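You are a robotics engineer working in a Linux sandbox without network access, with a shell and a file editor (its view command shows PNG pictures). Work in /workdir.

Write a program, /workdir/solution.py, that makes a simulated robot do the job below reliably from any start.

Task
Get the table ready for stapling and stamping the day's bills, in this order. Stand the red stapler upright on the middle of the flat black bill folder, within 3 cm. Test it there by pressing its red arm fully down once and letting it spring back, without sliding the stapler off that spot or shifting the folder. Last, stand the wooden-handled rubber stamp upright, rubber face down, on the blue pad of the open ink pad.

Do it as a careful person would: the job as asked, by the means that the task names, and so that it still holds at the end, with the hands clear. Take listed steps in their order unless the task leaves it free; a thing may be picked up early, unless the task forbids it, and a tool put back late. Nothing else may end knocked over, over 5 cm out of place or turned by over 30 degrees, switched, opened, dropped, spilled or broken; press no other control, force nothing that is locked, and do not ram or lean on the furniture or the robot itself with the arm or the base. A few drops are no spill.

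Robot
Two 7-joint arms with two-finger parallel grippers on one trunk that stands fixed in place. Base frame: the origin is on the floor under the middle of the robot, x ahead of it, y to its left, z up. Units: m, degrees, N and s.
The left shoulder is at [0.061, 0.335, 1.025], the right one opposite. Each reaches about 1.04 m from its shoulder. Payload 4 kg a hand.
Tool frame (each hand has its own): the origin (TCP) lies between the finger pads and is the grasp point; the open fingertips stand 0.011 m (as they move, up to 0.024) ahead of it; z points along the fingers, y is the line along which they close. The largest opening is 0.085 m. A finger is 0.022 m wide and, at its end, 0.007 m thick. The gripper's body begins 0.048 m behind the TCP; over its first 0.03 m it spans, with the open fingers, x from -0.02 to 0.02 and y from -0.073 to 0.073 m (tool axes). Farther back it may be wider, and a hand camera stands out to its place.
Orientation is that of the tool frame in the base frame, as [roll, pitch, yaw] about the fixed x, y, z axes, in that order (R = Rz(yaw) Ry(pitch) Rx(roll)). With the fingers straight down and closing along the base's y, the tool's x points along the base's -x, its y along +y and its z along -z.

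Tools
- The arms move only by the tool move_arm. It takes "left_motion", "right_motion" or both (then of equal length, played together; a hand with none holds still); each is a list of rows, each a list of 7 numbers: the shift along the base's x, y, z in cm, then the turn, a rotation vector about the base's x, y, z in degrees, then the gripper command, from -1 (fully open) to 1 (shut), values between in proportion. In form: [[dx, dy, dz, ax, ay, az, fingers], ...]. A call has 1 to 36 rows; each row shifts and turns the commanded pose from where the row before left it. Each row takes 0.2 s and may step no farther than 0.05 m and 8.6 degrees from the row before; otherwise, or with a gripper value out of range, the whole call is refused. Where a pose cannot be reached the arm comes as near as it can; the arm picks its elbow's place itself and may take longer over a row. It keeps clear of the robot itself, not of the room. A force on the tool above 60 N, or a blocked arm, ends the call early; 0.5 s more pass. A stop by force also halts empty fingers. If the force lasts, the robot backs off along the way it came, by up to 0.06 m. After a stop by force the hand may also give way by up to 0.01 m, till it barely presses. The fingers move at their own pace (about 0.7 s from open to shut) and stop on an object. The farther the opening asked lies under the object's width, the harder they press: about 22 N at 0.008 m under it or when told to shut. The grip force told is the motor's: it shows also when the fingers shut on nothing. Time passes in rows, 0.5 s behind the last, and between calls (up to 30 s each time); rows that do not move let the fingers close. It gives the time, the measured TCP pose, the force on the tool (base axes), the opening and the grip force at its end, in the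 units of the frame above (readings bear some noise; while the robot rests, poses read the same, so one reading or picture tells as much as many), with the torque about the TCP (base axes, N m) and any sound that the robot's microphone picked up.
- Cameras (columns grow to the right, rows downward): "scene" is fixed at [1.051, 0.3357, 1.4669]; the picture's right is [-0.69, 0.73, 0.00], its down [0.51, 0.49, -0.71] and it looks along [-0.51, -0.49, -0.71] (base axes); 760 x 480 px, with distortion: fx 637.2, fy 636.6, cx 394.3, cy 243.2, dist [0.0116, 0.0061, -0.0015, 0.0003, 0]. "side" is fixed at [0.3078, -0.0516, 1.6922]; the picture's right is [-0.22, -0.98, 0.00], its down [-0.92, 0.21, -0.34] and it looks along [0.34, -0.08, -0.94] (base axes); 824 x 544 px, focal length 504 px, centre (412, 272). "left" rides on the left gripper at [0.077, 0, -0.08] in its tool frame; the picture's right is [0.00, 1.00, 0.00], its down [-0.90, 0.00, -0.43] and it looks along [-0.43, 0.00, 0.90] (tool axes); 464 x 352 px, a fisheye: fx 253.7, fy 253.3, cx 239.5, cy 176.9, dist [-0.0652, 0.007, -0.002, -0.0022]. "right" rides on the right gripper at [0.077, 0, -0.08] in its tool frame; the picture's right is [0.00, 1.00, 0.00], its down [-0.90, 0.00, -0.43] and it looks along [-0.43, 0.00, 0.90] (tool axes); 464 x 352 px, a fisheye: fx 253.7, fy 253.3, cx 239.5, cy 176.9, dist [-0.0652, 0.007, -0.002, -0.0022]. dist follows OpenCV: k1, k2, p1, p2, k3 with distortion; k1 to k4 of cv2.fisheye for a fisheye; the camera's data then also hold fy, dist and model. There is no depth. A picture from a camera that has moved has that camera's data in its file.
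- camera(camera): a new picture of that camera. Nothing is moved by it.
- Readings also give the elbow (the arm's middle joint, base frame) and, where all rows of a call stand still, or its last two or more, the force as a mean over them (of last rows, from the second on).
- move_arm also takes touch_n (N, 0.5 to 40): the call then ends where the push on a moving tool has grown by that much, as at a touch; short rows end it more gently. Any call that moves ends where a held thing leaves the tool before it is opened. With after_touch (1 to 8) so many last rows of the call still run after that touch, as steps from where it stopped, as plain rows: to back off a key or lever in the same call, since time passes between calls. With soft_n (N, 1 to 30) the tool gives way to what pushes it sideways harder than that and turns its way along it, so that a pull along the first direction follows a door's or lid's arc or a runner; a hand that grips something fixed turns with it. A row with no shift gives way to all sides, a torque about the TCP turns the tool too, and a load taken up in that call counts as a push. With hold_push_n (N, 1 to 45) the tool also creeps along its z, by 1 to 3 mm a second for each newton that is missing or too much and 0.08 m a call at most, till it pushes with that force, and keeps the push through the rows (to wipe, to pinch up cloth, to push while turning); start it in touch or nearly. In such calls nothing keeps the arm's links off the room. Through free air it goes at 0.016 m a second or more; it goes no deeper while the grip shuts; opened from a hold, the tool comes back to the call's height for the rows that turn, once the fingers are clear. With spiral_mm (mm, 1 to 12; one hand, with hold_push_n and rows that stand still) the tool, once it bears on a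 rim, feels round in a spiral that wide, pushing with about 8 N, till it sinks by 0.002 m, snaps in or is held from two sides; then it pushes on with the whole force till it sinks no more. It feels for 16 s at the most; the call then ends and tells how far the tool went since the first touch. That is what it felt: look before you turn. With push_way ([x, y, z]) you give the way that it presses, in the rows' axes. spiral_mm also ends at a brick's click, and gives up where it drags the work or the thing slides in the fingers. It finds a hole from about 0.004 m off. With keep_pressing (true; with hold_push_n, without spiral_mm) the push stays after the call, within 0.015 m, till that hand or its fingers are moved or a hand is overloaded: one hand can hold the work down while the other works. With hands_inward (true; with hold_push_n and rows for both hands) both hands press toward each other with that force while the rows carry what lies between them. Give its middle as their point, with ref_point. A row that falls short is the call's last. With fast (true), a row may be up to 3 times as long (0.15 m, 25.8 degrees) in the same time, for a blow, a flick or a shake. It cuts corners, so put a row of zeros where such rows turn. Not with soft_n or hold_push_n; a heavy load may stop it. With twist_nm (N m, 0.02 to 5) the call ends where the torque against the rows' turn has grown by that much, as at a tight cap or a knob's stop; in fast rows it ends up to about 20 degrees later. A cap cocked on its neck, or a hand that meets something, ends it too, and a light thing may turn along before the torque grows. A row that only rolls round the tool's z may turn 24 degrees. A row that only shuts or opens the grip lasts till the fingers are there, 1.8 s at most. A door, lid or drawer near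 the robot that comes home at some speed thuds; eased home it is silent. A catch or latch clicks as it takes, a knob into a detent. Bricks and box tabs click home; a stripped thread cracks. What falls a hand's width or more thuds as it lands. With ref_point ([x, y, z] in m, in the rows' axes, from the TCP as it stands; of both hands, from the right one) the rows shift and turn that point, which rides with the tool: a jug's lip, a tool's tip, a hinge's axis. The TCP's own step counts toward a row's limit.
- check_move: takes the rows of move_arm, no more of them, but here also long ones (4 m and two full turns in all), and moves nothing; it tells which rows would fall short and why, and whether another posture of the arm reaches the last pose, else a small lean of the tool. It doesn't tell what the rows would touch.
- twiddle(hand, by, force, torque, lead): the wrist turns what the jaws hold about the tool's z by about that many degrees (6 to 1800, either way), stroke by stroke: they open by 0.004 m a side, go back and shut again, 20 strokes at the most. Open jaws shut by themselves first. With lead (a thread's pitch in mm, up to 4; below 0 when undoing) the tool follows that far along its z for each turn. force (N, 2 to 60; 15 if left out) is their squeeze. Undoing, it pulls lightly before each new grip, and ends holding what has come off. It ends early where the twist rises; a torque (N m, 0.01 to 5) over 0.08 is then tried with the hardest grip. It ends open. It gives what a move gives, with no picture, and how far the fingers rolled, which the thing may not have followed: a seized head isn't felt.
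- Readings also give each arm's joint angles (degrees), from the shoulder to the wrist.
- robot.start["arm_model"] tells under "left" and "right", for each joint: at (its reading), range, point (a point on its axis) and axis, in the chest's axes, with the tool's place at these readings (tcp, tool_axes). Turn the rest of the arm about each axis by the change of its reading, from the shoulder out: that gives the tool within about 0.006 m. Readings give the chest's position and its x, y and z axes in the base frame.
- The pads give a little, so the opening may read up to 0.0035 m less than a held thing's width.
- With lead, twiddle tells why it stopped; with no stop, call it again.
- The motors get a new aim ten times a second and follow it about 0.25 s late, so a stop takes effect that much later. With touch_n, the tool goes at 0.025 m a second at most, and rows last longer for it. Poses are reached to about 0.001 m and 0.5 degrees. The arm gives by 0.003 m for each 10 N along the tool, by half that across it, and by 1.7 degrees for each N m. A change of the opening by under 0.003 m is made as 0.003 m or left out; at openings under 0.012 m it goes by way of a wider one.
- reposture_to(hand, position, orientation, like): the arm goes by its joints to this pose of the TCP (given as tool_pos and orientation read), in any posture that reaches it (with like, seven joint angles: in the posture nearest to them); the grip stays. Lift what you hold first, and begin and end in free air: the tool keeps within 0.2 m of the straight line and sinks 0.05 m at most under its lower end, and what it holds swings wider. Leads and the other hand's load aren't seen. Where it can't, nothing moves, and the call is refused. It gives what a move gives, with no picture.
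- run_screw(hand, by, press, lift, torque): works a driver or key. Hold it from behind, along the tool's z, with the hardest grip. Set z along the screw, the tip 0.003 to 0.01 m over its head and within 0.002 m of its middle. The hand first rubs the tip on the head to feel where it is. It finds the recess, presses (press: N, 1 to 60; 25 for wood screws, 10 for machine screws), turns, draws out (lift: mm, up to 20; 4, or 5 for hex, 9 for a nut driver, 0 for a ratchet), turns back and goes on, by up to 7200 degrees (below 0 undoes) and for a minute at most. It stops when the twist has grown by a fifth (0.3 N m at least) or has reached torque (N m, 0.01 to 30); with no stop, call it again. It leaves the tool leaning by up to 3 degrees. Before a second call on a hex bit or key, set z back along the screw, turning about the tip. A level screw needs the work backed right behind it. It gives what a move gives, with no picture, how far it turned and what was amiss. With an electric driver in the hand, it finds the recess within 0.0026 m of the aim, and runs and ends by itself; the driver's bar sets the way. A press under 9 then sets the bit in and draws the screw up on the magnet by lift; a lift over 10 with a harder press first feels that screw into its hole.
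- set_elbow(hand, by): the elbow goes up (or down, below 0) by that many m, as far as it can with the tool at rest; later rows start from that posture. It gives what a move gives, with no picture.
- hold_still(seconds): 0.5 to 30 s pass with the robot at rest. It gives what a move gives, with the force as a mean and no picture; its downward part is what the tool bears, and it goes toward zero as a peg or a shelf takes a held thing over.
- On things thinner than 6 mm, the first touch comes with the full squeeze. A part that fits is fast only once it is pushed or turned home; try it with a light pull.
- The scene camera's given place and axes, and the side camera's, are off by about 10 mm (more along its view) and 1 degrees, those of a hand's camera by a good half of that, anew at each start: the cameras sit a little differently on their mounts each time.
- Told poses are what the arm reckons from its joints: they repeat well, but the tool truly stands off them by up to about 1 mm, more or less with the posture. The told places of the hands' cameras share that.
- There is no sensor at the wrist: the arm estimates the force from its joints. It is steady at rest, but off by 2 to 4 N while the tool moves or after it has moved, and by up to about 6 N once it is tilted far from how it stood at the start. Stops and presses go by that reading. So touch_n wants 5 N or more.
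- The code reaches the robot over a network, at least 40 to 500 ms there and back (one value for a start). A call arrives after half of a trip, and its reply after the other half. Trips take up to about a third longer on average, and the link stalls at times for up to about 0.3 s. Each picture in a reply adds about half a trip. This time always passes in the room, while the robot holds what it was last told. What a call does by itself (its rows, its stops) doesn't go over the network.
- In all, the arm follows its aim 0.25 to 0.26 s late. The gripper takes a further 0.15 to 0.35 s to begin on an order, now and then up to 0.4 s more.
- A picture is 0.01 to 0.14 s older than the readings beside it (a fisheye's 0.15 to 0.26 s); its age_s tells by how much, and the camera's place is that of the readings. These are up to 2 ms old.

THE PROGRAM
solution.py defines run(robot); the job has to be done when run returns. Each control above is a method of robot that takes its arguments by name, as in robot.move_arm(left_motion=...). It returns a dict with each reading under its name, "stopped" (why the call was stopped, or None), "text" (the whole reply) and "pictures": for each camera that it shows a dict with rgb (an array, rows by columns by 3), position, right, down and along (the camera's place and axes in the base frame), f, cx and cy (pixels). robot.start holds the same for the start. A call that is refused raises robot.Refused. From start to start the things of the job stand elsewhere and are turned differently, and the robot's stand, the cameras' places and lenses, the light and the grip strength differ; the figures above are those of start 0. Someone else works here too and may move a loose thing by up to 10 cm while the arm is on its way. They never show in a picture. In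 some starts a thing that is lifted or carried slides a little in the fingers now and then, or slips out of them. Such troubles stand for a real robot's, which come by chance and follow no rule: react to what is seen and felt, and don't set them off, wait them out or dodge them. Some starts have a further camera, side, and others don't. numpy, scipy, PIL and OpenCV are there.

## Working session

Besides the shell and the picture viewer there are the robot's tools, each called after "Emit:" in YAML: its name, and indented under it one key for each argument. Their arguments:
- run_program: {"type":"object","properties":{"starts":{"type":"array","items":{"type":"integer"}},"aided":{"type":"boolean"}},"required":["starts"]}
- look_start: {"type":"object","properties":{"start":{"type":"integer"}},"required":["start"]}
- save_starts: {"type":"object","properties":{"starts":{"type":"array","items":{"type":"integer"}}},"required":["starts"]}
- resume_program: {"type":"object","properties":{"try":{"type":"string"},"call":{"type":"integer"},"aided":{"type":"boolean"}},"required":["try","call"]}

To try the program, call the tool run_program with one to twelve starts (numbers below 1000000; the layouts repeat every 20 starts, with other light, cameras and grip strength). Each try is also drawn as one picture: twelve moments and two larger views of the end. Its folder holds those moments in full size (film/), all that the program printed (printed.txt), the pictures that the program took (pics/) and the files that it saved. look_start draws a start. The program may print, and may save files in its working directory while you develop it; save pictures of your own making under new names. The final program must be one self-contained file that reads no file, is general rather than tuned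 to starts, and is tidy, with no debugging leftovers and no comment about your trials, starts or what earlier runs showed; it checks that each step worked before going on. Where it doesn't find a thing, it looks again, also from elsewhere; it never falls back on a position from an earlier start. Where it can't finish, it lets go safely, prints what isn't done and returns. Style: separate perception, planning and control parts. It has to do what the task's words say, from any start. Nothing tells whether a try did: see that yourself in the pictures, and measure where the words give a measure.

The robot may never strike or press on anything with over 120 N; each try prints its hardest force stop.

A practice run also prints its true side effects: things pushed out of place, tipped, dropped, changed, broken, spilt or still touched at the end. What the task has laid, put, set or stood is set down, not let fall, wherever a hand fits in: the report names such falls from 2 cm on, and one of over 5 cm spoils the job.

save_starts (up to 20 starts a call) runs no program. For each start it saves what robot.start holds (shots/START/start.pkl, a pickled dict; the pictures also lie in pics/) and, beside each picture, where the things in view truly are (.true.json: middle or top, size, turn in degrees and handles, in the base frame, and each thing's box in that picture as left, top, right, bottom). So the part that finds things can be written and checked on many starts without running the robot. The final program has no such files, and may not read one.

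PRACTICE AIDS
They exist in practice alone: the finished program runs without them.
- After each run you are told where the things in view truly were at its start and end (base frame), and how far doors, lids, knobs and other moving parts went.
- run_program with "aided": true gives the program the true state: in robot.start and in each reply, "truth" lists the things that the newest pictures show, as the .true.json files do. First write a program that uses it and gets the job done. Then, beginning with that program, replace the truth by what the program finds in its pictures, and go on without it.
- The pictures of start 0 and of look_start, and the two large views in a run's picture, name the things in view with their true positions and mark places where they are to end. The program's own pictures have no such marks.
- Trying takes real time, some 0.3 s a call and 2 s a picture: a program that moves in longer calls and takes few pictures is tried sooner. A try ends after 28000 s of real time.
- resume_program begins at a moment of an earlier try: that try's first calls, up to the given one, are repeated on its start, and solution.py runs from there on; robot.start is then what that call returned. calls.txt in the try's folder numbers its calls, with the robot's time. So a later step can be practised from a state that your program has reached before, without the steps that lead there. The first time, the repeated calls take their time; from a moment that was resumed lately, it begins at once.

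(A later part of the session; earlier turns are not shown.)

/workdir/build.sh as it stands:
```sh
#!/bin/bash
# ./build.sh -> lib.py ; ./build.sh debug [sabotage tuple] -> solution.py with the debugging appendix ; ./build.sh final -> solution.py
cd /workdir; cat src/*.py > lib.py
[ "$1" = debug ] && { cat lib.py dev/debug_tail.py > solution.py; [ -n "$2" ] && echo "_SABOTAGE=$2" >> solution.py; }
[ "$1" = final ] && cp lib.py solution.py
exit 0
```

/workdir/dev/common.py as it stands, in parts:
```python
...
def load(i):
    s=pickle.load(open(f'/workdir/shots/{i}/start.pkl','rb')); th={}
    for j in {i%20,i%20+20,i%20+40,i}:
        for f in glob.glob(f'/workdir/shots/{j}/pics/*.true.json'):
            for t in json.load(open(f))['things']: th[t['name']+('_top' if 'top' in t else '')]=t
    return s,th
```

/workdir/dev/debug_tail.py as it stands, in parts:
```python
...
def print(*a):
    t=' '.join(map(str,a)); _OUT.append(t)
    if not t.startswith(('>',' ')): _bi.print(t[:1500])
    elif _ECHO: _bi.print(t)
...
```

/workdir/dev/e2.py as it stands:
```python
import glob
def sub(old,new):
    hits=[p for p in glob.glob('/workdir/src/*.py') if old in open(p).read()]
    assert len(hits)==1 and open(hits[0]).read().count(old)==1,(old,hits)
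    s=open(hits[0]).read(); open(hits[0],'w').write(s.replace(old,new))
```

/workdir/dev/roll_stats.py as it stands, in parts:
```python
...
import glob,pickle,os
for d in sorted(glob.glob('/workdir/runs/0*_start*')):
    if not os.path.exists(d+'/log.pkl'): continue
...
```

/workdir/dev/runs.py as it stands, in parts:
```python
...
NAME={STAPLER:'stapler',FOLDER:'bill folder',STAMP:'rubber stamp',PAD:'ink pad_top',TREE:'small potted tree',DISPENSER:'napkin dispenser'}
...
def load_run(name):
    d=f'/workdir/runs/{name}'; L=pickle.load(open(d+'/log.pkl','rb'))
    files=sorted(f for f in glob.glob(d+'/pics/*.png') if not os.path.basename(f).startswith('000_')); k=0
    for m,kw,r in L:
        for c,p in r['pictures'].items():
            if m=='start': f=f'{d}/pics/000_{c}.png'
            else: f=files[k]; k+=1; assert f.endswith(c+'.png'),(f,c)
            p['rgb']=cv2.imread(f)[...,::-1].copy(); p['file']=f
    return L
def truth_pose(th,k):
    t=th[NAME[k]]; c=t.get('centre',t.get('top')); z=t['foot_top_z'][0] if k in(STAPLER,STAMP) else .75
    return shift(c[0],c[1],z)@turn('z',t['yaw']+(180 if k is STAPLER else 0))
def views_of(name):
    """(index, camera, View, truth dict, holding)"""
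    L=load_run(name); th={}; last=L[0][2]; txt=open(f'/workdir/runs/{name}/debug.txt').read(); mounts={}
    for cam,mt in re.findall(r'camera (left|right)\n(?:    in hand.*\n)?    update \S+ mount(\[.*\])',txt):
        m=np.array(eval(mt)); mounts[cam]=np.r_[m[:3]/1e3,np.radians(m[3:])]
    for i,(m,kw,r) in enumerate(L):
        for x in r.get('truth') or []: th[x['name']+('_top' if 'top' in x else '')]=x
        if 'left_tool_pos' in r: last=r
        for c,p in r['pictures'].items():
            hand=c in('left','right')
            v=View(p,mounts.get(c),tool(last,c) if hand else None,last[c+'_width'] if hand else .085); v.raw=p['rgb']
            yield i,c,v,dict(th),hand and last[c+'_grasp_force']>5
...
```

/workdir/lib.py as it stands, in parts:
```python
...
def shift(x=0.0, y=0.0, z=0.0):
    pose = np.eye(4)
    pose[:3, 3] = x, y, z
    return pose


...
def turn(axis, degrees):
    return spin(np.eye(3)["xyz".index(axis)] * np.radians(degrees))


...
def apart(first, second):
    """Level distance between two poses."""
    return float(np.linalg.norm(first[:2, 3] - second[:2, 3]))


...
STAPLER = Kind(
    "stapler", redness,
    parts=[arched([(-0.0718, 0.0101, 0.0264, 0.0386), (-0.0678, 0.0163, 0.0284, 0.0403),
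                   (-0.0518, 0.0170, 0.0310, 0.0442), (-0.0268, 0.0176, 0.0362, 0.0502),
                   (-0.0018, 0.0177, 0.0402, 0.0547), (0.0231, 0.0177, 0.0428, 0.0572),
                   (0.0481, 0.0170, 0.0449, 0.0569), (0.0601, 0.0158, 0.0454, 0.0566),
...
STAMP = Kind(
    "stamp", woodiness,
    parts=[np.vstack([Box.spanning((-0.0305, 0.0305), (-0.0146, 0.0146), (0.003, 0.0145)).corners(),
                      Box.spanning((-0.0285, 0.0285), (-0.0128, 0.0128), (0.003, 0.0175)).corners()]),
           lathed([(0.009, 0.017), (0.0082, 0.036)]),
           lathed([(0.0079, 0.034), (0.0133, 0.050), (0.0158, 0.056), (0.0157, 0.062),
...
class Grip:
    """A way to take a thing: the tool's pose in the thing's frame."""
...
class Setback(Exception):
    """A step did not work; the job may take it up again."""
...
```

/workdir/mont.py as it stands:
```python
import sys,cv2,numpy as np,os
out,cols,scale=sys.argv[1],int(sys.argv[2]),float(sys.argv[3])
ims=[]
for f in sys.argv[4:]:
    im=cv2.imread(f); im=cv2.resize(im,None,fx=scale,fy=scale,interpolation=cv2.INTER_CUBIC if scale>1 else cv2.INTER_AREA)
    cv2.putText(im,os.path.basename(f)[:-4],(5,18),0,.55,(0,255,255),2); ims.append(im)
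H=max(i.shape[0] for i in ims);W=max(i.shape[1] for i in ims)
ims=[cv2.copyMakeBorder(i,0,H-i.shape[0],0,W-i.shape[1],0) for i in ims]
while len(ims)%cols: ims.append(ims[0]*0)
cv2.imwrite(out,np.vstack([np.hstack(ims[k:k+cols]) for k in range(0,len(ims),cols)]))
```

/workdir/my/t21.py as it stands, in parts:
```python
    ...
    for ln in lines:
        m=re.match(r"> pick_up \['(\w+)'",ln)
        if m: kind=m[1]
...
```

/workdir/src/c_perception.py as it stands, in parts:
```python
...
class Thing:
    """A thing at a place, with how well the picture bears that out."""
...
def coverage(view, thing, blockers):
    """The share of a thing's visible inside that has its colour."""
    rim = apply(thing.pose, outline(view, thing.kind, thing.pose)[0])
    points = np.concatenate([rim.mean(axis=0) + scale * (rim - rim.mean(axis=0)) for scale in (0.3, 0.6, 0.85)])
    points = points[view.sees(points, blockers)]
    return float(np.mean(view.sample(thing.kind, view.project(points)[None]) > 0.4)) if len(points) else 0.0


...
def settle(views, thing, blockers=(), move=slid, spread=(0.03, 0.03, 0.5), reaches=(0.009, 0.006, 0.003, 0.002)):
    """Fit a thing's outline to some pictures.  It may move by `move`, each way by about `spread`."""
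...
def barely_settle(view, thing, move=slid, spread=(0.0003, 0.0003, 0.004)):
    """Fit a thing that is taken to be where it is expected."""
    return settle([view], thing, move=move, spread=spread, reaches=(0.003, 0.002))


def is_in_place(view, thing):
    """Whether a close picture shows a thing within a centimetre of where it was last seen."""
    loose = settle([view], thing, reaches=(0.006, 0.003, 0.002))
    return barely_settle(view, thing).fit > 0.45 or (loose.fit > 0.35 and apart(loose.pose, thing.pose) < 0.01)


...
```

View /workdir/runs/026_start127/film.png

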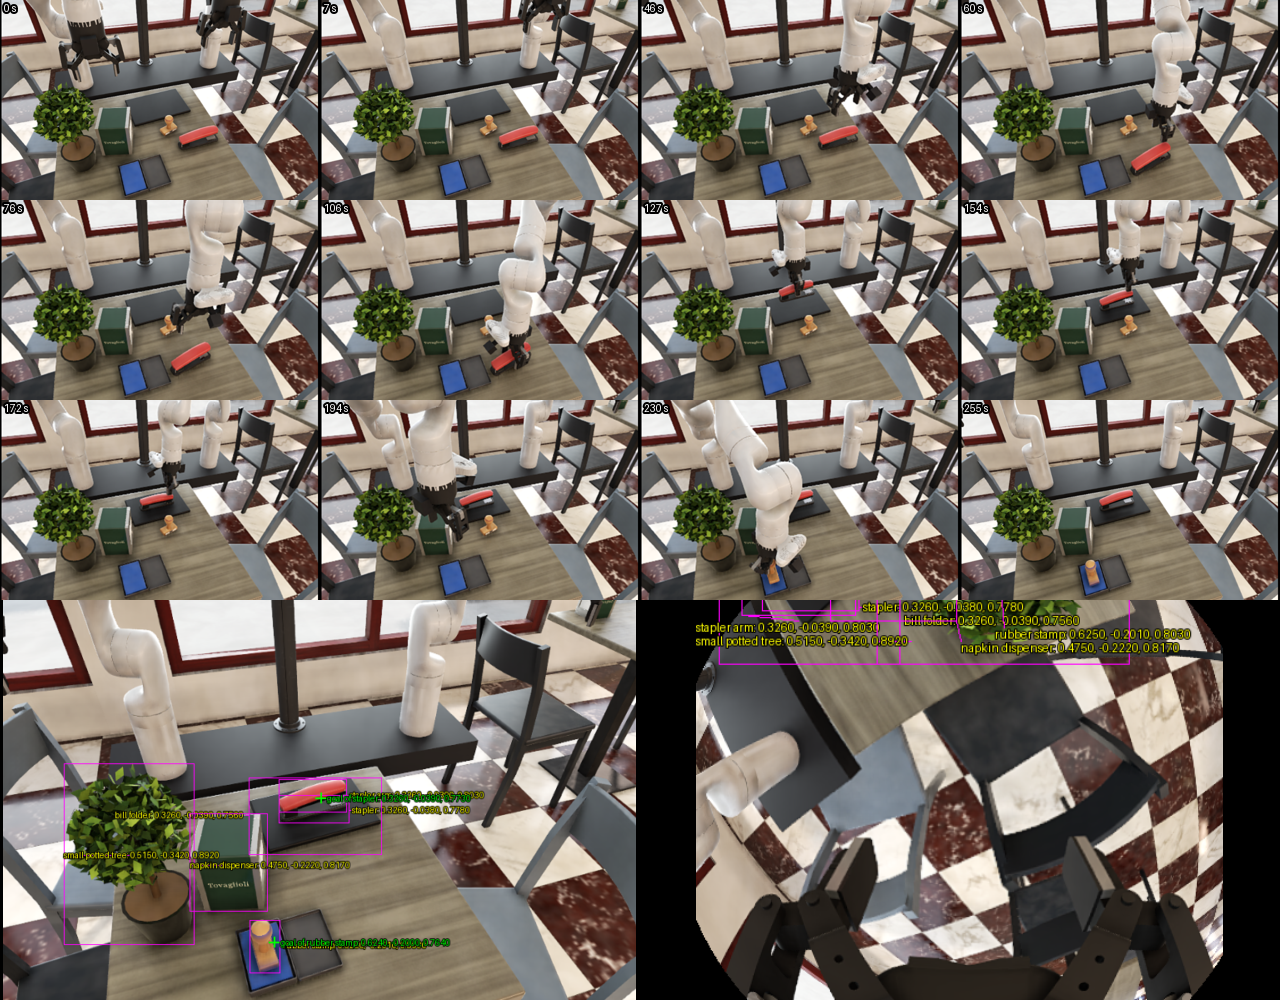

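View /workdir/runs/026_start151/film.png

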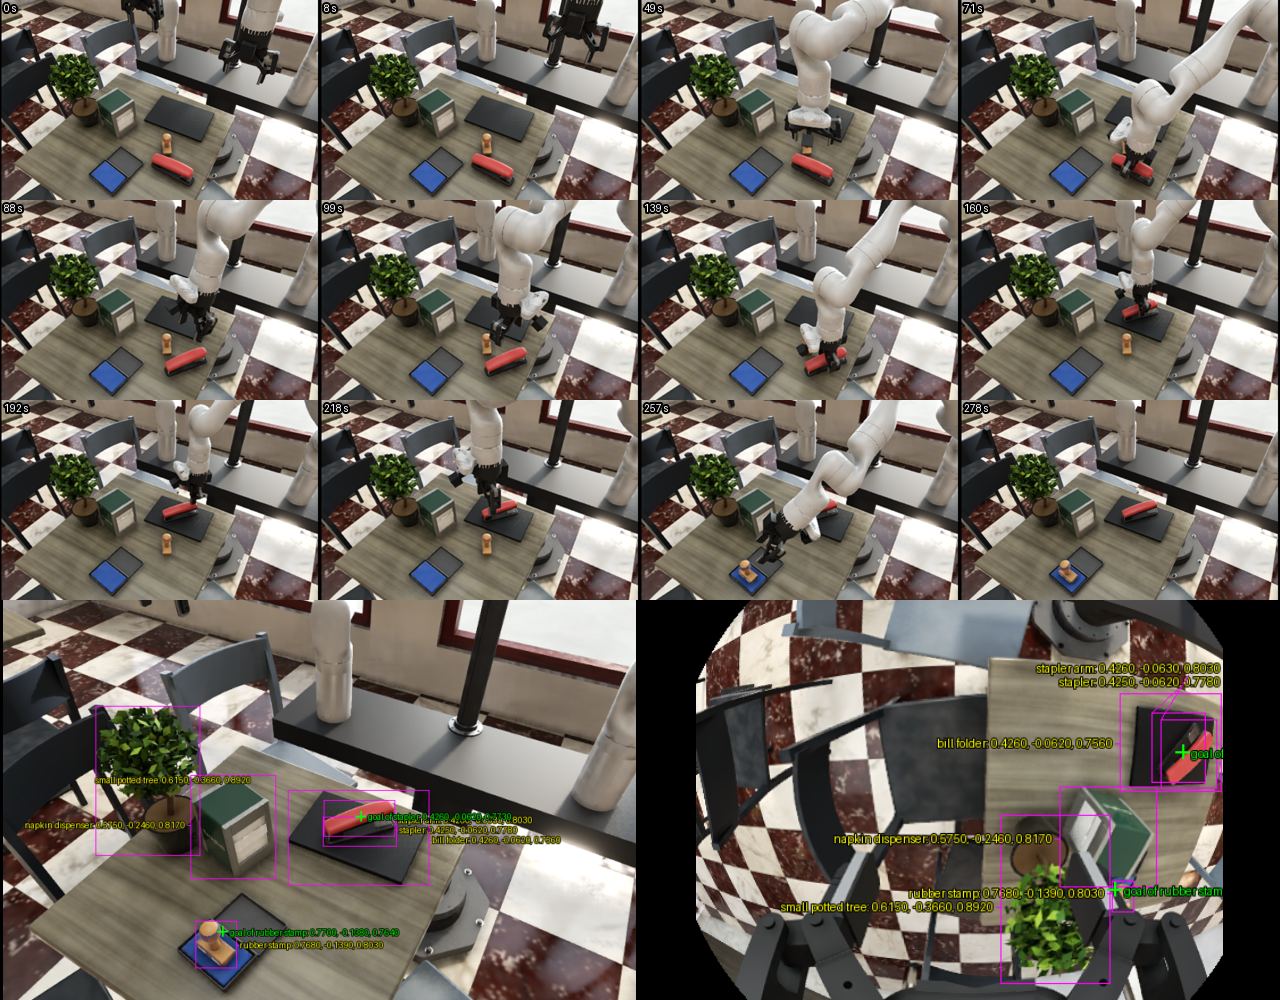

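```bash
cd /workdir && P=runs/026_start146/pics; python mont.py my/m146.png 3 1.0 $P/024_left.png $P/029_left.png $P/036_left.png $P/055_left.png $P/058_left.png $P/070_left.png
```

```text
(no output)
```

View /workdir/my/m146.png

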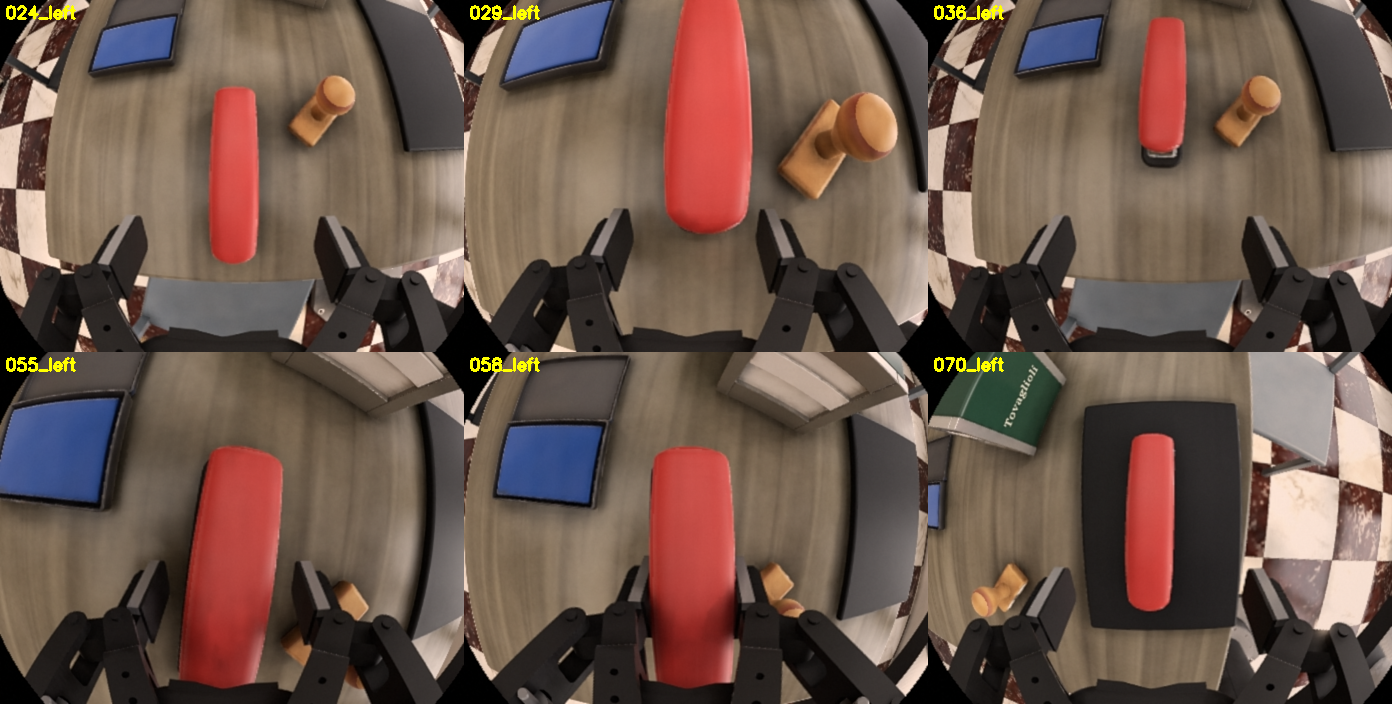

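```bash
cd /workdir && export OMP_NUM_THREADS=1 OPENBLAS_NUM_THREADS=1 && cat > dev/inplace_data.py <<'E'
from runs import *
data=[]
for d in sorted(glob.glob('/workdir/runs/0*_start*')):
    name=os.path.basename(d)
    if int(name[:3])<14 or not os.path.exists(d+'/log.pkl') or not os.path.exists(d+'/debug.txt'): continue
    txt=open(d+'/debug.txt').read()
    hits=[m for m in re.finditer(r"touch_n': 6.0\}.*\n  #(\d+) camera (left|right)\n(?!    )(.*)",txt)]
    if not hits: continue
    try: V={i:(v,th) for i,c,v,th,hold in views_of(name)}
    except Exception as e: print(name,'skip',repr(e)[:60]); continue
    for m in hits:
        before=txt[:m.start()]
        kind=STAPLER if re.findall(r"> pick_up \['(\w+)'",before)[-1]=='stapler' else STAMP
        v,th=V[int(m.group(1))]
        x,y,z,h,tilt=map(float,re.findall(kind.name+r'@\((.*?),(.*?),(.*?)\) h(\S+) tilt(\d+)',before)[-1])
        if tilt>5 or NAME[kind] not in th: continue
        mt=np.array(eval(re.findall(r'camera '+m.group(2)+r'\n    update \S+ mount(\[.*\])',before)[-1])); v.mount=np.r_[mt[:3]/1e3,np.radians(mt[3:])]
        pose=shift(x,y,z)@turn('z',h); off=apart(pose,truth_pose(th,kind)); v._colours={}
        data.append((name,int(m.group(1)),kind.name,v,pose,off))
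print(len(data),sum(d[2]=='stapler' for d in data),sum(d[5]>.01 for d in data))
pickle.dump(data,open('/workdir/my/inplace.pkl','wb'))
E
cd dev && time python inplace_data.py
cat > test_inplace.py <<'E'
from runs import *
data=pickle.load(open('/workdir/my/inplace.pkl','rb'))
rows=[]
for name,i,kn,v,pose,off in data:
    if kn!='stapler' or off>.005: continue
    r=[]
    for s in (0,-.07,-.05,-.03,-.02,.02,.03,.05,.07):
        t=Thing(STAPLER,pose@shift(x=s)); r.append((barely_settle(v,t).fit,coverage(v,t,()),is_in_place(v,t)))
    rows.append(r)
rows=np.array(rows,float); np.set_printoptions(precision=2,suppress=True,linewidth=150)
print(len(rows))
for k,n in enumerate(('fit','cov')):
    for q in (0,5,50,95,100): print(n,q,np.percentile(rows[:,:,k],q,axis=0))
print('pass',rows[:,:,2].mean(0))
E
time python test_inplace.py
```

```text
173 86 17
74
fit 0 [0.59 0.01 0.04 0.09 0.11 0.09 0.11 0.02 0.  ]
fit 5 [0.67 0.04 0.12 0.12 0.18 0.19 0.14 0.06 0.03]
fit 50 [0.78 0.15 0.22 0.37 0.47 0.34 0.26 0.14 0.1 ]
fit 95 [0.88 0.25 0.35 0.42 0.54 0.56 0.49 0.29 0.27]
fit 100 [0.95 0.32 0.39 0.46 0.58 0.59 0.56 0.4  0.38]
cov 0 [0.91 0.23 0.27 0.63 0.74 0.9  0.88 0.77 0.  ]
cov 5 [0.97 0.38 0.61 0.77 0.88 0.93 0.88 0.79 0.59]
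cov 50 [1.   0.59 0.78 0.89 0.94 0.96 0.97 0.95 0.74]
cov 95 [1. 1. 1. 1. 1. 1. 1. 1. 1.]
cov 100 [1. 1. 1. 1. 1. 1. 1. 1. 1.]
pass [1.   0.   0.03 0.28 0.65 0.45 0.2  0.14 0.11]
real	0m32.198s
user	0m27.839s
sys	0m2.646s

real	0m28.677s
user	0m28.246s
sys	0m0.400s
```

```bash
cd /workdir/dev && export OMP_NUM_THREADS=1 OPENBLAS_NUM_THREADS=1 && cat > test_inplace2.py <<'E'
from runs import *
import time
data=pickle.load(open('/workdir/my/inplace.pkl','rb'))
def new(view, thing):
    if barely_settle(view, thing).fit > 0.6:
        return True
    near = settle([view], thing, reaches=(0.006, 0.003, 0.002))
    slid_along = [settle([view], Thing(thing.kind, thing.pose @ shift(x=along))) for along in np.arange(-4, 5) * 0.018]
    elsewhere = any(other.fit > near.fit + 0.1 and apart(other.pose, thing.pose) > 0.012 for other in slid_along)
    return near.fit > 0.35 and apart(near.pose, thing.pose) < 0.01 and not elsewhere
np.set_printoptions(precision=2,suppress=True,linewidth=150)
kn0=sys.argv[1]; kind=STAPLER if kn0=='stapler' else STAMP
rows=[]; t0=time.time()
for name,i,kn,v,pose,off in data:
    if kn!=kn0: continue
    if off>.005: print(name,i,'off %.0f'%(off*1e3),is_in_place(v,Thing(kind,pose)),new(v,Thing(kind,pose))); continue
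    S=[(0,0),(.004,0),(0,.004),(-.004,-.004)]+([(s,0) for s in(-.05,-.03,-.02,.02,.03,.05,.07)] if kind is STAPLER else [(.02,0)])
    rows.append([(is_in_place(v,t),new(v,t)) for t in (Thing(kind,pose@shift(*s)) for s in S)])
rows=np.array(rows,float); print(kn0,len(rows),S,time.time()-t0); print('old',rows[:,:,0].mean(0)); print('new',rows[:,:,1].mean(0))
E
python test_inplace2.py stapler > /tmp/a.txt & python test_inplace2.py stamp > /tmp/b.txt; wait; cat /tmp/a.txt /tmp/b.txt
```

```text
014_start61 23 off 31 False False
014_start63 24 off 64 False False
014_start65 23 off 30 False False
014_start66 23 off 92 False False
014_start68 24 off 31 False False
015_start72 23 off 67 False False
015_start74 23 off 45 True False
015_start76 23 off 45 False False
015_start78 45 off 30 False False
016_start5 23 off 77 False False
019_start14 24 off 30 False False
024_start47 24 off 81 False False
stapler 74 [(0, 0), (0.004, 0), (0, 0.004), (-0.004, -0.004), (-0.05, 0), (-0.03, 0), (-0.02, 0), (0.02, 0), (0.03, 0), (0.05, 0), (0.07, 0)] 251.48524475097656
old [1.   1.   0.99 0.97 0.03 0.28 0.65 0.45 0.2  0.14 0.11]
new [1.   1.   0.99 0.97 0.   0.   0.01 0.   0.   0.   0.  ]
023_start22 133 off 16 False False
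023_start22 149 off 17 False False
023_start22 165 off 16 False False
023_start22 181 off 16 False False
023_start22 197 off 16 False False
stamp 82 [(0, 0), (0.004, 0), (0, 0.004), (-0.004, -0.004), (0.02, 0)] 126.4004738330841
old [1.   1.   0.99 0.99 0.04]
new [1.   1.   0.99 0.98 0.  ]
```

```bash
cd /workdir && cp solution.py my/solution_v026.py && cp -r src my/src_v026 && export OMP_NUM_THREADS=1 OPENBLAS_NUM_THREADS=1 && cd dev && python - <<'E'
from e2 import sub
sub('''    loose = settle([view], thing, reaches=(0.006, 0.003, 0.002))
    return barely_settle(view, thing).fit > 0.45 or (loose.fit > 0.35 and apart(loose.pose, thing.pose) < 0.01)
''','''    tight, loose = barely_settle(view, thing), settle([view], thing, reaches=(0.006, 0.003, 0.002))
    if thing.kind is STAPLER and tight.fit < 0.6:       # its long sides still fit when it has been moved lengthwise
        others = (settle([view], Thing(STAPLER, thing.pose @ shift(x=0.018 * step))) for step in range(-4, 5))
        if any(other.fit > max(tight.fit, loose.fit) + 0.1 and apart(other.pose, thing.pose) > 0.012
               for other in others):
            return False
    return tight.fit > 0.45 or (loose.fit > 0.35 and apart(loose.pose, thing.pose) < 0.01)
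''')
sub('''    hold: np.ndarray        # once the jaws have squared the thing
''','''    hold: np.ndarray        # once the jaws have shut and turned the thing
''')
sub('''    """Across the red shell, at some offsets from the centre of weight.  Askew grips are for the edge of reach."""
''','''    """Across the red shell, at some offsets from the centre of weight.

    Askew and rolled grips are for tight places.  The jaws undo a skew, but only a part of a roll.
    """
''')
sub('''            grips.append(Grip(at_shell @ turn("z", skew) @ turn("x", roll) @ square, at_shell @ square, opening, cost))
''','''            reach = at_shell @ turn("z", skew) @ turn("x", roll) @ square
            grips.append(Grip(reach, at_shell @ turn("x", 0.6 * roll) @ square, opening, cost))
''')
sub('''        self.set_by_hand = set()    # kinds that were set down, not dropped, when last let go
''','''        self.set_by_hand = set()    # kinds that were set down, not dropped, when last let go
        self.stapler_tested = False
''')
sub('''        if kind is STAPLER:
            return apart(thing.pose, under.pose) < 0.018
''','''        if kind is STAPLER:         # before its test, with room to spare
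            return apart(thing.pose, under.pose) < (0.025 if self.stapler_tested else 0.018)
''')
sub('''            raise Setback(f"the fingers went down by {share:.0%} of the stapler's stroke")
''','''            raise Setback(f"the fingers went down by {share:.0%} of the stapler's stroke")
        self.stapler_tested = True
''')
E
cd .. && ./build.sh && awk 'length>120{print FILENAME": "FNR": "length}' lib.py; cd dev; sed -n 1,60p test_moved.py; python test_inplace.py | tail -1
```

```text
"""Planner on layouts with the stapler (or stamp) moved at random."""
import sys,time; sys.path[:0]=['.','dev']
from test_detect import *
class Fake:
    def __init__(s,st): s.start=st
KIND={'stapler':(STAPLER,FOLDER),'stamp':(STAMP,PAD)}[sys.argv[4] if len(sys.argv)>4 else 'stapler']
TIGHT=len(sys.argv)>5
def cases(i,N):
    s,th=load(i); j=Job(Fake(s)); P=j.planner; kind,base=KIND
    for k in KINDS:
        if NAME[k] in th: j.scene.things[k]=Thing(k,truth(th,k),fit=1); j.scene._surveyed.append(truth(th,k)[:3,3]); k.crisp and j.scene._placings.append(j.scene.things[k])
    if kind is STAMP: j.scene.things[STAPLER]=Thing(STAPLER,P.goals(STAPLER,FOLDER)[6][0])
    st=[P.park(h.state).end for h in j.hands]
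    T0=j.scene.things[kind].pose; rng=np.random.default_rng(i); foot=load_balls(kind,np.eye(4)); n=tries=0
    while n<N:
        d=rng.uniform(.03,.1); a=rng.uniform(0,2*np.pi); T=slid(T0,np.r_[d*np.cos(a),d*np.sin(a),np.radians(rng.uniform(-30,30))])
        gap=clearance(T,foot,j.scene.boxes(without=(kind,)))
        tries+=1
        if tries>3000: return
        if gap<.008 or (TIGHT and clearance(T,foot,j.scene.boxes(without=(kind,FOLDER,PAD)))>.03): continue
        n+=1; j.scene.things[kind]=Thing(kind,T); yield j,st,T,gap
def one(i):
    out=[]; kind,base=KIND
    for n,(j,st,T,gap) in enumerate(cases(i,int(sys.argv[3]))):
        P=j.planner; t=time.time(); how='FAIL'
        for h,(goals,grips) in zip(('direct','snug','via','snugvia'),((go,gr) for go in chain([P.goals(kind,base)],j.waypoints(kind,base)) for gr in GRIP_SETS[kind][:2])):
            g,ap=P.transfer(st,kind,grips,goals)
            if g: how=h; break
        near=min((clearance(T,load_balls(kind,np.eye(4)),t_.boxes()),k.name) for k,t_ in j.scene.things.items() if k is not kind)
        out.append((how,g.cost if g else 9,f"{i}.{n} {how} ({T[0,3]:.3f},{T[1,3]:.3f}) h{heading(T):.0f} near {near[1]} {near[0]:.3f} cost {g and round(g.cost,2)} {g and ap.end.arm.side} {time.time()-t:.0f}s",time.time()-t))
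    return out
if __name__=='__main__':
    R=sum(Pool(2).map(one,range(int(sys.argv[1]),int(sys.argv[2])),1),[])
    for how,c,o,t in R:
        if how!='direct' or c>1.5 or t>10: print(o)
    print(len(R),sum(r[0]=='FAIL' for r in R),'fail; mean time',np.mean([r[3] for r in R]))
pass [1.   0.   0.   0.   0.03 0.09 0.03 0.   0.  ]
```

```bash
cd /workdir && export OMP_NUM_THREADS=1 OPENBLAS_NUM_THREADS=1 && time timeout 560 python dev/test_moved.py 0 20 4 stapler tight > /tmp/new_moved.txt; tail -40 /tmp/new_moved.txt
```

```text
6.0 direct (0.693,0.064) h155 near stamp 0.026 cost 1.28 left 17s
6.1 snug (0.721,0.004) h109 near stamp 0.023 cost 2.96 left 17s
6.2 direct (0.606,0.100) h137 near stamp 0.010 cost 0.24 left 17s
6.3 direct (0.657,0.131) h112 near stamp 0.028 cost 0.24 left 14s
11.1 direct (0.639,0.091) h65 near stamp 0.027 cost 0.12 left 12s
69 0 fail; mean time 1.8682563719542131
real	1m14.324s
user	2m19.742s
sys	0m0.730s
```

```bash
cd /workdir && ./build.sh final && python -c "import solution" && diff my/solution_v026.py solution.py; awk 'length>120' solution.py | wc -l
```

```text
500,501c500,506
<     loose = settle([view], thing, reaches=(0.006, 0.003, 0.002))
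<     return barely_settle(view, thing).fit > 0.45 or (loose.fit > 0.35 and apart(loose.pose, thing.pose) < 0.01)
---
>     tight, loose = barely_settle(view, thing), settle([view], thing, reaches=(0.006, 0.003, 0.002))
>     if thing.kind is STAPLER and tight.fit < 0.6:       # its long sides still fit when it has been moved lengthwise
>         others = (settle([view], Thing(STAPLER, thing.pose @ shift(x=0.018 * step))) for step in range(-4, 5))
>         if any(other.fit > max(tight.fit, loose.fit) + 0.1 and apart(other.pose, thing.pose) > 0.012
>                for other in others):
>             return False
>     return tight.fit > 0.45 or (loose.fit > 0.35 and apart(loose.pose, thing.pose) < 0.01)
983c988
<     hold: np.ndarray        # once the jaws have squared the thing
---
>     hold: np.ndarray        # once the jaws have shut and turned the thing
989c994,997
<     """Across the red shell, at some offsets from the centre of weight.  Askew grips are for the edge of reach."""
---
>     """Across the red shell, at some offsets from the centre of weight.
> 
>     Askew and rolled grips are for tight places.  The jaws undo a skew, but only a part of a roll.
>     """
996c1004,1005
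<             grips.append(Grip(at_shell @ turn("z", skew) @ turn("x", roll) @ square, at_shell @ square, opening, cost))
---
>             reach = at_shell @ turn("z", skew) @ turn("x", roll) @ square
>             grips.append(Grip(reach, at_shell @ turn("x", 0.6 * roll) @ square, opening, cost))
1476a1486
>         self.stapler_tested = False
1708,1709c1718,1719
<         if kind is STAPLER:
<             return apart(thing.pose, under.pose) < 0.018
---
>         if kind is STAPLER:         # before its test, with room to spare
>             return apart(thing.pose, under.pose) < (0.025 if self.stapler_tested else 0.018)
1751a1762
>         self.stapler_tested = True
0
```

Emit:
run_program:
  starts: [154,166,174,186,160,161,162,163,164,165,167,168]
  aided: false

```text
start 154: the program ran to its end; ended at 165 s after 90 calls; force stops 0; side effects: none; picture: runs/027_start154/film.png
truly, at the start (base frame, m): stapler middle [0.794, 0.09, 0.766], turned -90.0 degrees; bill folder middle [0.569, 0.0, 0.756], turned -176.0 degrees; stapler arm middle [0.794, 0.088, 0.791], turned to -0.0 degrees (shut 0.0, open 9.0); rubber stamp middle [0.863, 0.036, 0.789], turned 179.0 degrees; ink pad top [0.896, -0.088, 0.764], turned 166.0 degrees; napkin dispenser middle [0.719, -0.185, 0.817], turned 166.0 degrees; small potted tree middle [0.759, -0.305, 0.892], turned 180.0 degrees
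truly, at the end (base frame, m): stapler middle [0.569, -0.001, 0.778], turned -86.0 degrees; bill folder middle [0.569, -0.001, 0.756], turned -176.0 degrees; stapler arm middle [0.569, -0.002, 0.803], turned to -0.0 degrees (shut 0.0, open 9.0); rubber stamp middle [0.894, -0.088, 0.803], turned 168.0 degrees; ink pad top [0.896, -0.088, 0.764], turned 166.0 degrees
truly, parts that move: stapler arm turns from 0 (shut) to 9 (open) degrees: -0 at the start, -0 to 9 on the way, -0 at the end
The job is done.

start 166: the program ran to its end; ended at 325 s after 113 calls; force stops 0; side effects: none; picture: runs/027_start166/film.png
truly, at the start (base frame, m): stapler middle [0.67, 0.09, 0.766], turned -45.0 degrees; bill folder middle [0.596, -0.202, 0.756], turned 50.0 degrees; stapler arm middle [0.671, 0.089, 0.791], turned to -0.0 degrees (shut 0.0, open 9.0); rubber stamp middle [0.655, -0.008, 0.789], turned -85.0 degrees; ink pad top [0.863, 0.066, 0.764], turned -135.0 degrees; napkin dispenser middle [0.811, -0.158, 0.817], turned -149.0 degrees; small potted tree middle [0.924, -0.214, 0.892], turned -135.0 degrees
truly, at the end (base frame, m): stapler middle [0.597, -0.198, 0.778], turned -56.0 degrees; bill folder middle [0.597, -0.202, 0.756], turned 50.0 degrees; stapler arm middle [0.598, -0.2, 0.803], turned to -0.0 degrees (shut 0.0, open 9.0); rubber stamp middle [0.862, 0.066, 0.803], turned -137.0 degrees; ink pad top [0.863, 0.066, 0.764], turned -135.0 degrees
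truly, parts that move: stapler arm turns from 0 (shut) to 9 (open) degrees: -0 at the start, -0 to 9 on the way, -0 at the end
Setback: the stapler is not between the fingers.
The job is done.

start 174: the program ran to its end; ended at 183 s after 93 calls; force stops 0; side effects: none; picture: runs/027_start174/film.png
truly, at the start (base frame, m): stapler middle [0.794, 0.09, 0.766], turned -90.0 degrees; bill folder middle [0.569, 0.0, 0.756], turned -176.0 degrees; stapler arm middle [0.794, 0.088, 0.791], turned to -0.0 degrees (shut 0.0, open 9.0); rubber stamp middle [0.863, 0.036, 0.789], turned 179.0 degrees; ink pad top [0.896, -0.088, 0.764], turned 166.0 degrees; napkin dispenser middle [0.719, -0.185, 0.817], turned 166.0 degrees; small potted tree middle [0.759, -0.305, 0.892], turned 180.0 degrees
truly, at the end (base frame, m): stapler middle [0.569, -0.001, 0.778], turned -86.0 degrees; bill folder middle [0.57, 0.0, 0.756], turned -176.0 degrees; stapler arm middle [0.569, -0.003, 0.803], turned to -0.0 degrees (shut 0.0, open 9.0); rubber stamp middle [0.893, -0.087, 0.803], turned 164.0 degrees; ink pad top [0.896, -0.088, 0.764], turned 166.0 degrees
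truly, parts that move: stapler arm turns from 0 (shut) to 9 (open) degrees: -0 at the start, -0 to 9 on the way, -0 at the end
The job is done.

start 186: the program ran to its end; ended at 252 s after 112 calls; force stops 0; side effects: none; picture: runs/027_start186/film.png
truly, at the start (base frame, m): stapler middle [0.67, 0.09, 0.766], turned -45.0 degrees; bill folder middle [0.596, -0.201, 0.756], turned 50.0 degrees; stapler arm middle [0.671, 0.089, 0.791], turned to -0.0 degrees (shut 0.0, open 9.0); rubber stamp middle [0.655, -0.008, 0.789], turned -85.0 degrees; ink pad top [0.863, 0.066, 0.764], turned -135.0 degrees; napkin dispenser middle [0.811, -0.158, 0.817], turned -149.0 degrees; small potted tree middle [0.924, -0.214, 0.892], turned -135.0 degrees
truly, at the end (base frame, m): stapler middle [0.597, -0.202, 0.778], turned -40.0 degrees; bill folder middle [0.597, -0.202, 0.756], turned 50.0 degrees; stapler arm middle [0.598, -0.202, 0.803], turned to -0.0 degrees (shut 0.0, open 9.0); rubber stamp middle [0.86, 0.066, 0.803], turned -133.0 degrees; ink pad top [0.863, 0.066, 0.764], turned -135.0 degrees
truly, parts that move: stapler arm turns from 0 (shut) to 9 (open) degrees: -0 at the start, -0 to 9 on the way, -0 at the end
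Setback: the left hand did not finish a move: stopped in row 7 (left hand): the held thing left the tool; the commanded pose is now the measured one.
The job is done.

start 160: the program ran to its end; ended at 215 s after 93 calls; force stops 0; side effects: none; picture: runs/027_start160/film.png
truly, at the start (base frame, m): stapler middle [0.731, -0.01, 0.766], turned -90.0 degrees; bill folder middle [0.506, -0.1, 0.756], turned -176.0 degrees; stapler arm middle [0.731, -0.012, 0.791], turned to -0.0 degrees (shut 0.0, open 9.0); rubber stamp middle [0.746, -0.123, 0.789], turned -171.0 degrees; ink pad top [0.903, -0.138, 0.764], turned 93.0 degrees; napkin dispenser middle [0.656, -0.285, 0.817], turned 166.0 degrees; small potted tree middle [0.696, -0.405, 0.892], turned 180.0 degrees
truly, at the end (base frame, m): stapler middle [0.509, -0.101, 0.778], turned -86.0 degrees; bill folder middle [0.507, -0.101, 0.756], turned -176.0 degrees; stapler arm middle [0.509, -0.102, 0.803], turned to -0.0 degrees (shut 0.0, open 9.0); rubber stamp middle [0.904, -0.137, 0.803], turned -86.0 degrees; ink pad top [0.903, -0.137, 0.764], turned 93.0 degrees; small potted tree middle [0.696, -0.405, 0.892], turned 180.0 degrees; napkin dispenser middle [0.656, -0.285, 0.817], turned 166.0 degrees
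truly, parts that move: stapler arm turns from 0 (shut) to 9 (open) degrees: -0 at the start, -0 to 9 on the way, -0 at the end
The job is done.

start 161: the program ran to its end; ended at 220 s after 19 calls; force stops 0; side effects: none; picture: runs/027_start161/film.png
truly, at the start (base frame, m): stapler middle [0.684, 0.093, 0.766], turned -45.0 degrees; bill folder middle [0.589, -0.129, 0.756], turned -131.0 degrees; stapler arm middle [0.685, 0.092, 0.791], turned to -0.0 degrees (shut 0.0, open 9.0); rubber stamp middle [0.704, -0.022, 0.789], turned -92.0 degrees; ink pad top [0.892, 0.053, 0.764], turned 144.0 degrees; napkin dispenser middle [0.826, -0.154, 0.817], turned -149.0 degrees
truly, at the end (base frame, m): stapler middle [0.684, 0.093, 0.766], turned -45.0 degrees; bill folder middle [0.589, -0.129, 0.756], turned -131.0 degrees; stapler arm middle [0.685, 0.092, 0.791], turned to -0.0 degrees (shut 0.0, open 9.0); rubber stamp middle [0.704, -0.022, 0.789], turned -92.0 degrees; ink pad top [0.892, 0.053, 0.764], turned 144.0 degrees
truly, parts that move: stapler arm turns from 0 (shut) to 9 (open) degrees: -0 at the start, -0 to -0 on the way, -0 at the end
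Setback: zero-size array to reduction operation minimum which has no identity.
Setback: zero-size array to reduction operation minimum which has no identity.
Setback: zero-size array to reduction operation minimum which has no identity.
Setback: zero-size array to reduction operation minimum which has no identity.
Setback: zero-size array to reduction operation minimum which has no identity.
Setback: zero-size array to reduction operation minimum which has no identity.
Setback: zero-size array to reduction operation minimum which has no identity.
Not done: standing the stapler on the folder; testing the stapler; checking the stapler's place after the test; standing the stamp on the ink pad; checking that the stapler still stands in its place.

start 162: the program ran to its end; ended at 184 s after 90 calls; force stops 0; side effects: none; picture: runs/027_start162/film.png
truly, at the start (base frame, m): stapler middle [0.626, 0.04, 0.766], turned -90.0 degrees; bill folder middle [0.401, -0.05, 0.756], turned -176.0 degrees; stapler arm middle [0.626, 0.039, 0.791], turned to -0.0 degrees (shut 0.0, open 9.0); rubber stamp middle [0.747, -0.015, 0.789], turned 117.0 degrees; ink pad top [0.746, -0.114, 0.764], turned 180.0 degrees; small potted tree middle [0.591, -0.355, 0.892], turned -180.0 degrees; napkin dispenser middle [0.551, -0.235, 0.817], turned 166.0 degrees; ink pad middle [0.746, -0.15, 0.758], turned 180.0 degrees
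truly, at the end (base frame, m): stapler middle [0.402, -0.053, 0.778], turned -86.0 degrees; bill folder middle [0.401, -0.051, 0.756], turned -176.0 degrees; stapler arm middle [0.403, -0.054, 0.803], turned to -0.0 degrees (shut 0.0, open 9.0); rubber stamp middle [0.748, -0.114, 0.803], turned 175.0 degrees; ink pad top [0.746, -0.114, 0.764], turned 180.0 degrees; small potted tree middle [0.591, -0.355, 0.892], turned -180.0 degrees; napkin dispenser middle [0.551, -0.235, 0.817], turned 166.0 degrees
truly, parts that move: stapler arm turns from 0 (shut) to 9 (open) degrees: -0 at the start, -0 to 9 on the way, -0 at the end
The job is done.

start 163: the program ran to its end; ended at 158 s after 89 calls; force stops 0; side effects: none; picture: runs/027_start163/film.png
truly, at the start (base frame, m): stapler middle [0.55, 0.004, 0.766], turned -90.0 degrees; bill folder middle [0.378, -0.112, 0.756], turned 91.0 degrees; stapler arm middle [0.55, 0.002, 0.791], turned to -0.0 degrees (shut 0.0, open 9.0); rubber stamp middle [0.748, -0.083, 0.789], turned -18.0 degrees; ink pad top [0.652, -0.168, 0.764], turned -179.0 degrees; small potted tree middle [0.515, -0.391, 0.892], turned 180.0 degrees; napkin dispenser middle [0.475, -0.271, 0.817], turned 166.0 degrees; ink pad middle [0.653, -0.204, 0.758], turned -179.0 degrees
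truly, at the end (base frame, m): stapler middle [0.379, -0.111, 0.778], turned -89.0 degrees; bill folder middle [0.378, -0.113, 0.756], turned 91.0 degrees; stapler arm middle [0.379, -0.113, 0.803], turned to -0.0 degrees (shut 0.0, open 9.0); rubber stamp middle [0.651, -0.168, 0.803], turned 2.0 degrees; ink pad top [0.652, -0.168, 0.764], turned -179.0 degrees; small potted tree middle [0.515, -0.391, 0.892], turned 180.0 degrees; napkin dispenser middle [0.475, -0.271, 0.817], turned 166.0 degrees
truly, parts that move: stapler arm turns from 0 (shut) to 9 (open) degrees: -0 at the start, -0 to 9 on the way, -0 at the end
The job is done.

start 164: the program ran to its end; ended at 160 s after 88 calls; force stops 0; side effects: none; picture: runs/027_start164/film.png
truly, at the start (base frame, m): stapler middle [0.574, 0.04, 0.766], turned -90.0 degrees; bill folder middle [0.349, -0.05, 0.756], turned -176.0 degrees; stapler arm middle [0.574, 0.039, 0.791], turned to -0.0 degrees (shut 0.0, open 9.0); rubber stamp middle [0.678, -0.023, 0.789], turned -155.0 degrees; ink pad top [0.652, -0.132, 0.764], turned -166.0 degrees; napkin dispenser middle [0.499, -0.235, 0.817], turned 166.0 degrees; small potted tree middle [0.539, -0.355, 0.892], turned -180.0 degrees; ink pad middle [0.661, -0.167, 0.758], turned -166.0 degrees
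truly, at the end (base frame, m): stapler middle [0.349, -0.051, 0.778], turned -86.0 degrees; bill folder middle [0.349, -0.051, 0.756], turned -176.0 degrees; stapler arm middle [0.349, -0.053, 0.803], turned to -0.0 degrees (shut 0.0, open 9.0); rubber stamp middle [0.652, -0.13, 0.803], turned -165.0 degrees; ink pad top [0.653, -0.132, 0.764], turned -166.0 degrees; small potted tree middle [0.539, -0.355, 0.892], turned -180.0 degrees; napkin dispenser middle [0.499, -0.235, 0.817], turned 166.0 degrees
truly, parts that move: stapler arm turns from 0 (shut) to 9 (open) degrees: -0 at the start, -0 to 9 on the way, -0 at the end
The job is done.

start 165: the program ran to its end; ended at 177 s after 89 calls; force stops 0; side effects: none; picture: runs/027_start165/film.png
truly, at the start (base frame, m): stapler middle [0.6, 0.042, 0.766], turned -90.0 degrees; bill folder middle [0.375, -0.048, 0.756], turned -176.0 degrees; stapler arm middle [0.6, 0.041, 0.791], turned to -0.0 degrees (shut 0.0, open 9.0); rubber stamp middle [0.581, -0.099, 0.789], turned 82.0 degrees; ink pad top [0.734, -0.023, 0.764], turned 178.0 degrees; small potted tree middle [0.565, -0.353, 0.892], turned -180.0 degrees; napkin dispenser middle [0.525, -0.233, 0.817], turned 166.0 degrees
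truly, at the end (base frame, m): stapler middle [0.377, -0.048, 0.778], turned -86.0 degrees; bill folder middle [0.376, -0.049, 0.756], turned -176.0 degrees; stapler arm middle [0.377, -0.049, 0.803], turned to -0.0 degrees (shut 0.0, open 9.0); rubber stamp middle [0.733, -0.02, 0.803], turned 173.0 degrees; ink pad top [0.734, -0.023, 0.764], turned 178.0 degrees; small potted tree middle [0.565, -0.353, 0.892], turned -180.0 degrees; napkin dispenser middle [0.525, -0.233, 0.817], turned 166.0 degrees
truly, parts that move: stapler arm turns from 0 (shut) to 9 (open) degrees: -0 at the start, -0 to 9 on the way, -0 at the end
The job is done.

start 167: the program ran to its end; ended at 221 s after 93 calls; force stops 0; side effects: none; picture: runs/027_start167/film.png
truly, at the start (base frame, m): stapler middle [0.55, 0.053, 0.766], turned -90.0 degrees; bill folder middle [0.325, -0.037, 0.756], turned -176.0 degrees; stapler arm middle [0.55, 0.051, 0.791], turned to -0.0 degrees (shut 0.0, open 9.0); rubber stamp middle [0.467, -0.032, 0.789], turned 107.0 degrees; ink pad top [0.624, -0.2, 0.764], turned 2.0 degrees; small potted tree middle [0.515, -0.342, 0.892], turned 180.0 degrees; napkin dispenser middle [0.475, -0.222, 0.817], turned 166.0 degrees; ink pad middle [0.623, -0.165, 0.758], turned 2.0 degrees
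truly, at the end (base frame, m): stapler middle [0.327, -0.037, 0.778], turned -86.0 degrees; bill folder middle [0.326, -0.039, 0.756], turned -176.0 degrees; stapler arm middle [0.327, -0.039, 0.803], turned to -0.0 degrees (shut 0.0, open 9.0); rubber stamp middle [0.627, -0.2, 0.803], turned -177.0 degrees; ink pad top [0.624, -0.2, 0.764], turned 2.0 degrees; small potted tree middle [0.515, -0.342, 0.892], turned 180.0 degrees; napkin dispenser middle [0.475, -0.222, 0.817], turned 166.0 degrees
truly, parts that move: stapler arm turns from 0 (shut) to 9 (open) degrees: -0 at the start, -0 to 9 on the way, -0 at the end
The job is done.

start 168: the program ran to its end; ended at 160 s after 88 calls; force stops 0; side effects: none; picture: runs/027_start168/film.png
truly, at the start (base frame, m): stapler middle [0.624, 0.04, 0.766], turned -90.0 degrees; bill folder middle [0.399, -0.05, 0.756], turned -176.0 degrees; stapler arm middle [0.624, 0.038, 0.791], turned to -0.0 degrees (shut 0.0, open 9.0); rubber stamp middle [0.789, -0.017, 0.789], turned -156.0 degrees; ink pad top [0.691, -0.211, 0.764], turned 2.0 degrees; small potted tree middle [0.589, -0.355, 0.892], turned 180.0 degrees; napkin dispenser middle [0.549, -0.235, 0.817], turned 166.0 degrees; ink pad middle [0.69, -0.175, 0.758], turned 2.0 degrees
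truly, at the end (base frame, m): stapler middle [0.401, -0.051, 0.778], turned -86.0 degrees; bill folder middle [0.4, -0.051, 0.756], turned -176.0 degrees; stapler arm middle [0.401, -0.053, 0.803], turned to -0.0 degrees (shut 0.0, open 9.0); rubber stamp middle [0.693, -0.21, 0.803], turned -174.0 degrees; ink pad top [0.691, -0.211, 0.764], turned 2.0 degrees; small potted tree middle [0.589, -0.355, 0.892], turned 180.0 degrees; napkin dispenser middle [0.549, -0.235, 0.817], turned 166.0 degrees
truly, parts that move: stapler arm turns from 0 (shut) to 9 (open) degrees: -0 at the start, -0 to 9 on the way, -0 at the end
The job is done.
```

```bash
cd /workdir && cat runs/027_start161/calls.txt | tr '\n' ';'; ls runs/027_start161/pics/*.png | xargs -n1 basename | tr '\n' ' '; P=runs/027_start161/pics; python mont.py my/m161.png 3 0.8 $(ls $P/*.png | grep -v "000_[lr]")
```

```text
1 1.7 s move_arm;2 3.6 s move_arm;3 3.9 s camera;4 4.3 s camera;5 7.7 s move_arm;6 8.0 s camera;7 8.4 s camera;8 12.2 s move_arm;9 12.4 s camera;10 18.3 s move_arm;11 18.6 s camera;12 50.6 s set_elbow;13 82.1 s set_elbow;14 107.1 s set_elbow;15 134.4 s set_elbow;16 163.4 s set_elbow;17 192.3 s set_elbow;18 215.8 s set_elbow;19 219.4 s move_arm;000_left.png 000_right.png 000_scene.png 000_side.png 003_left.png 004_right.png 007_scene.png 008_side.png 010_left.png 013_left.png 
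```

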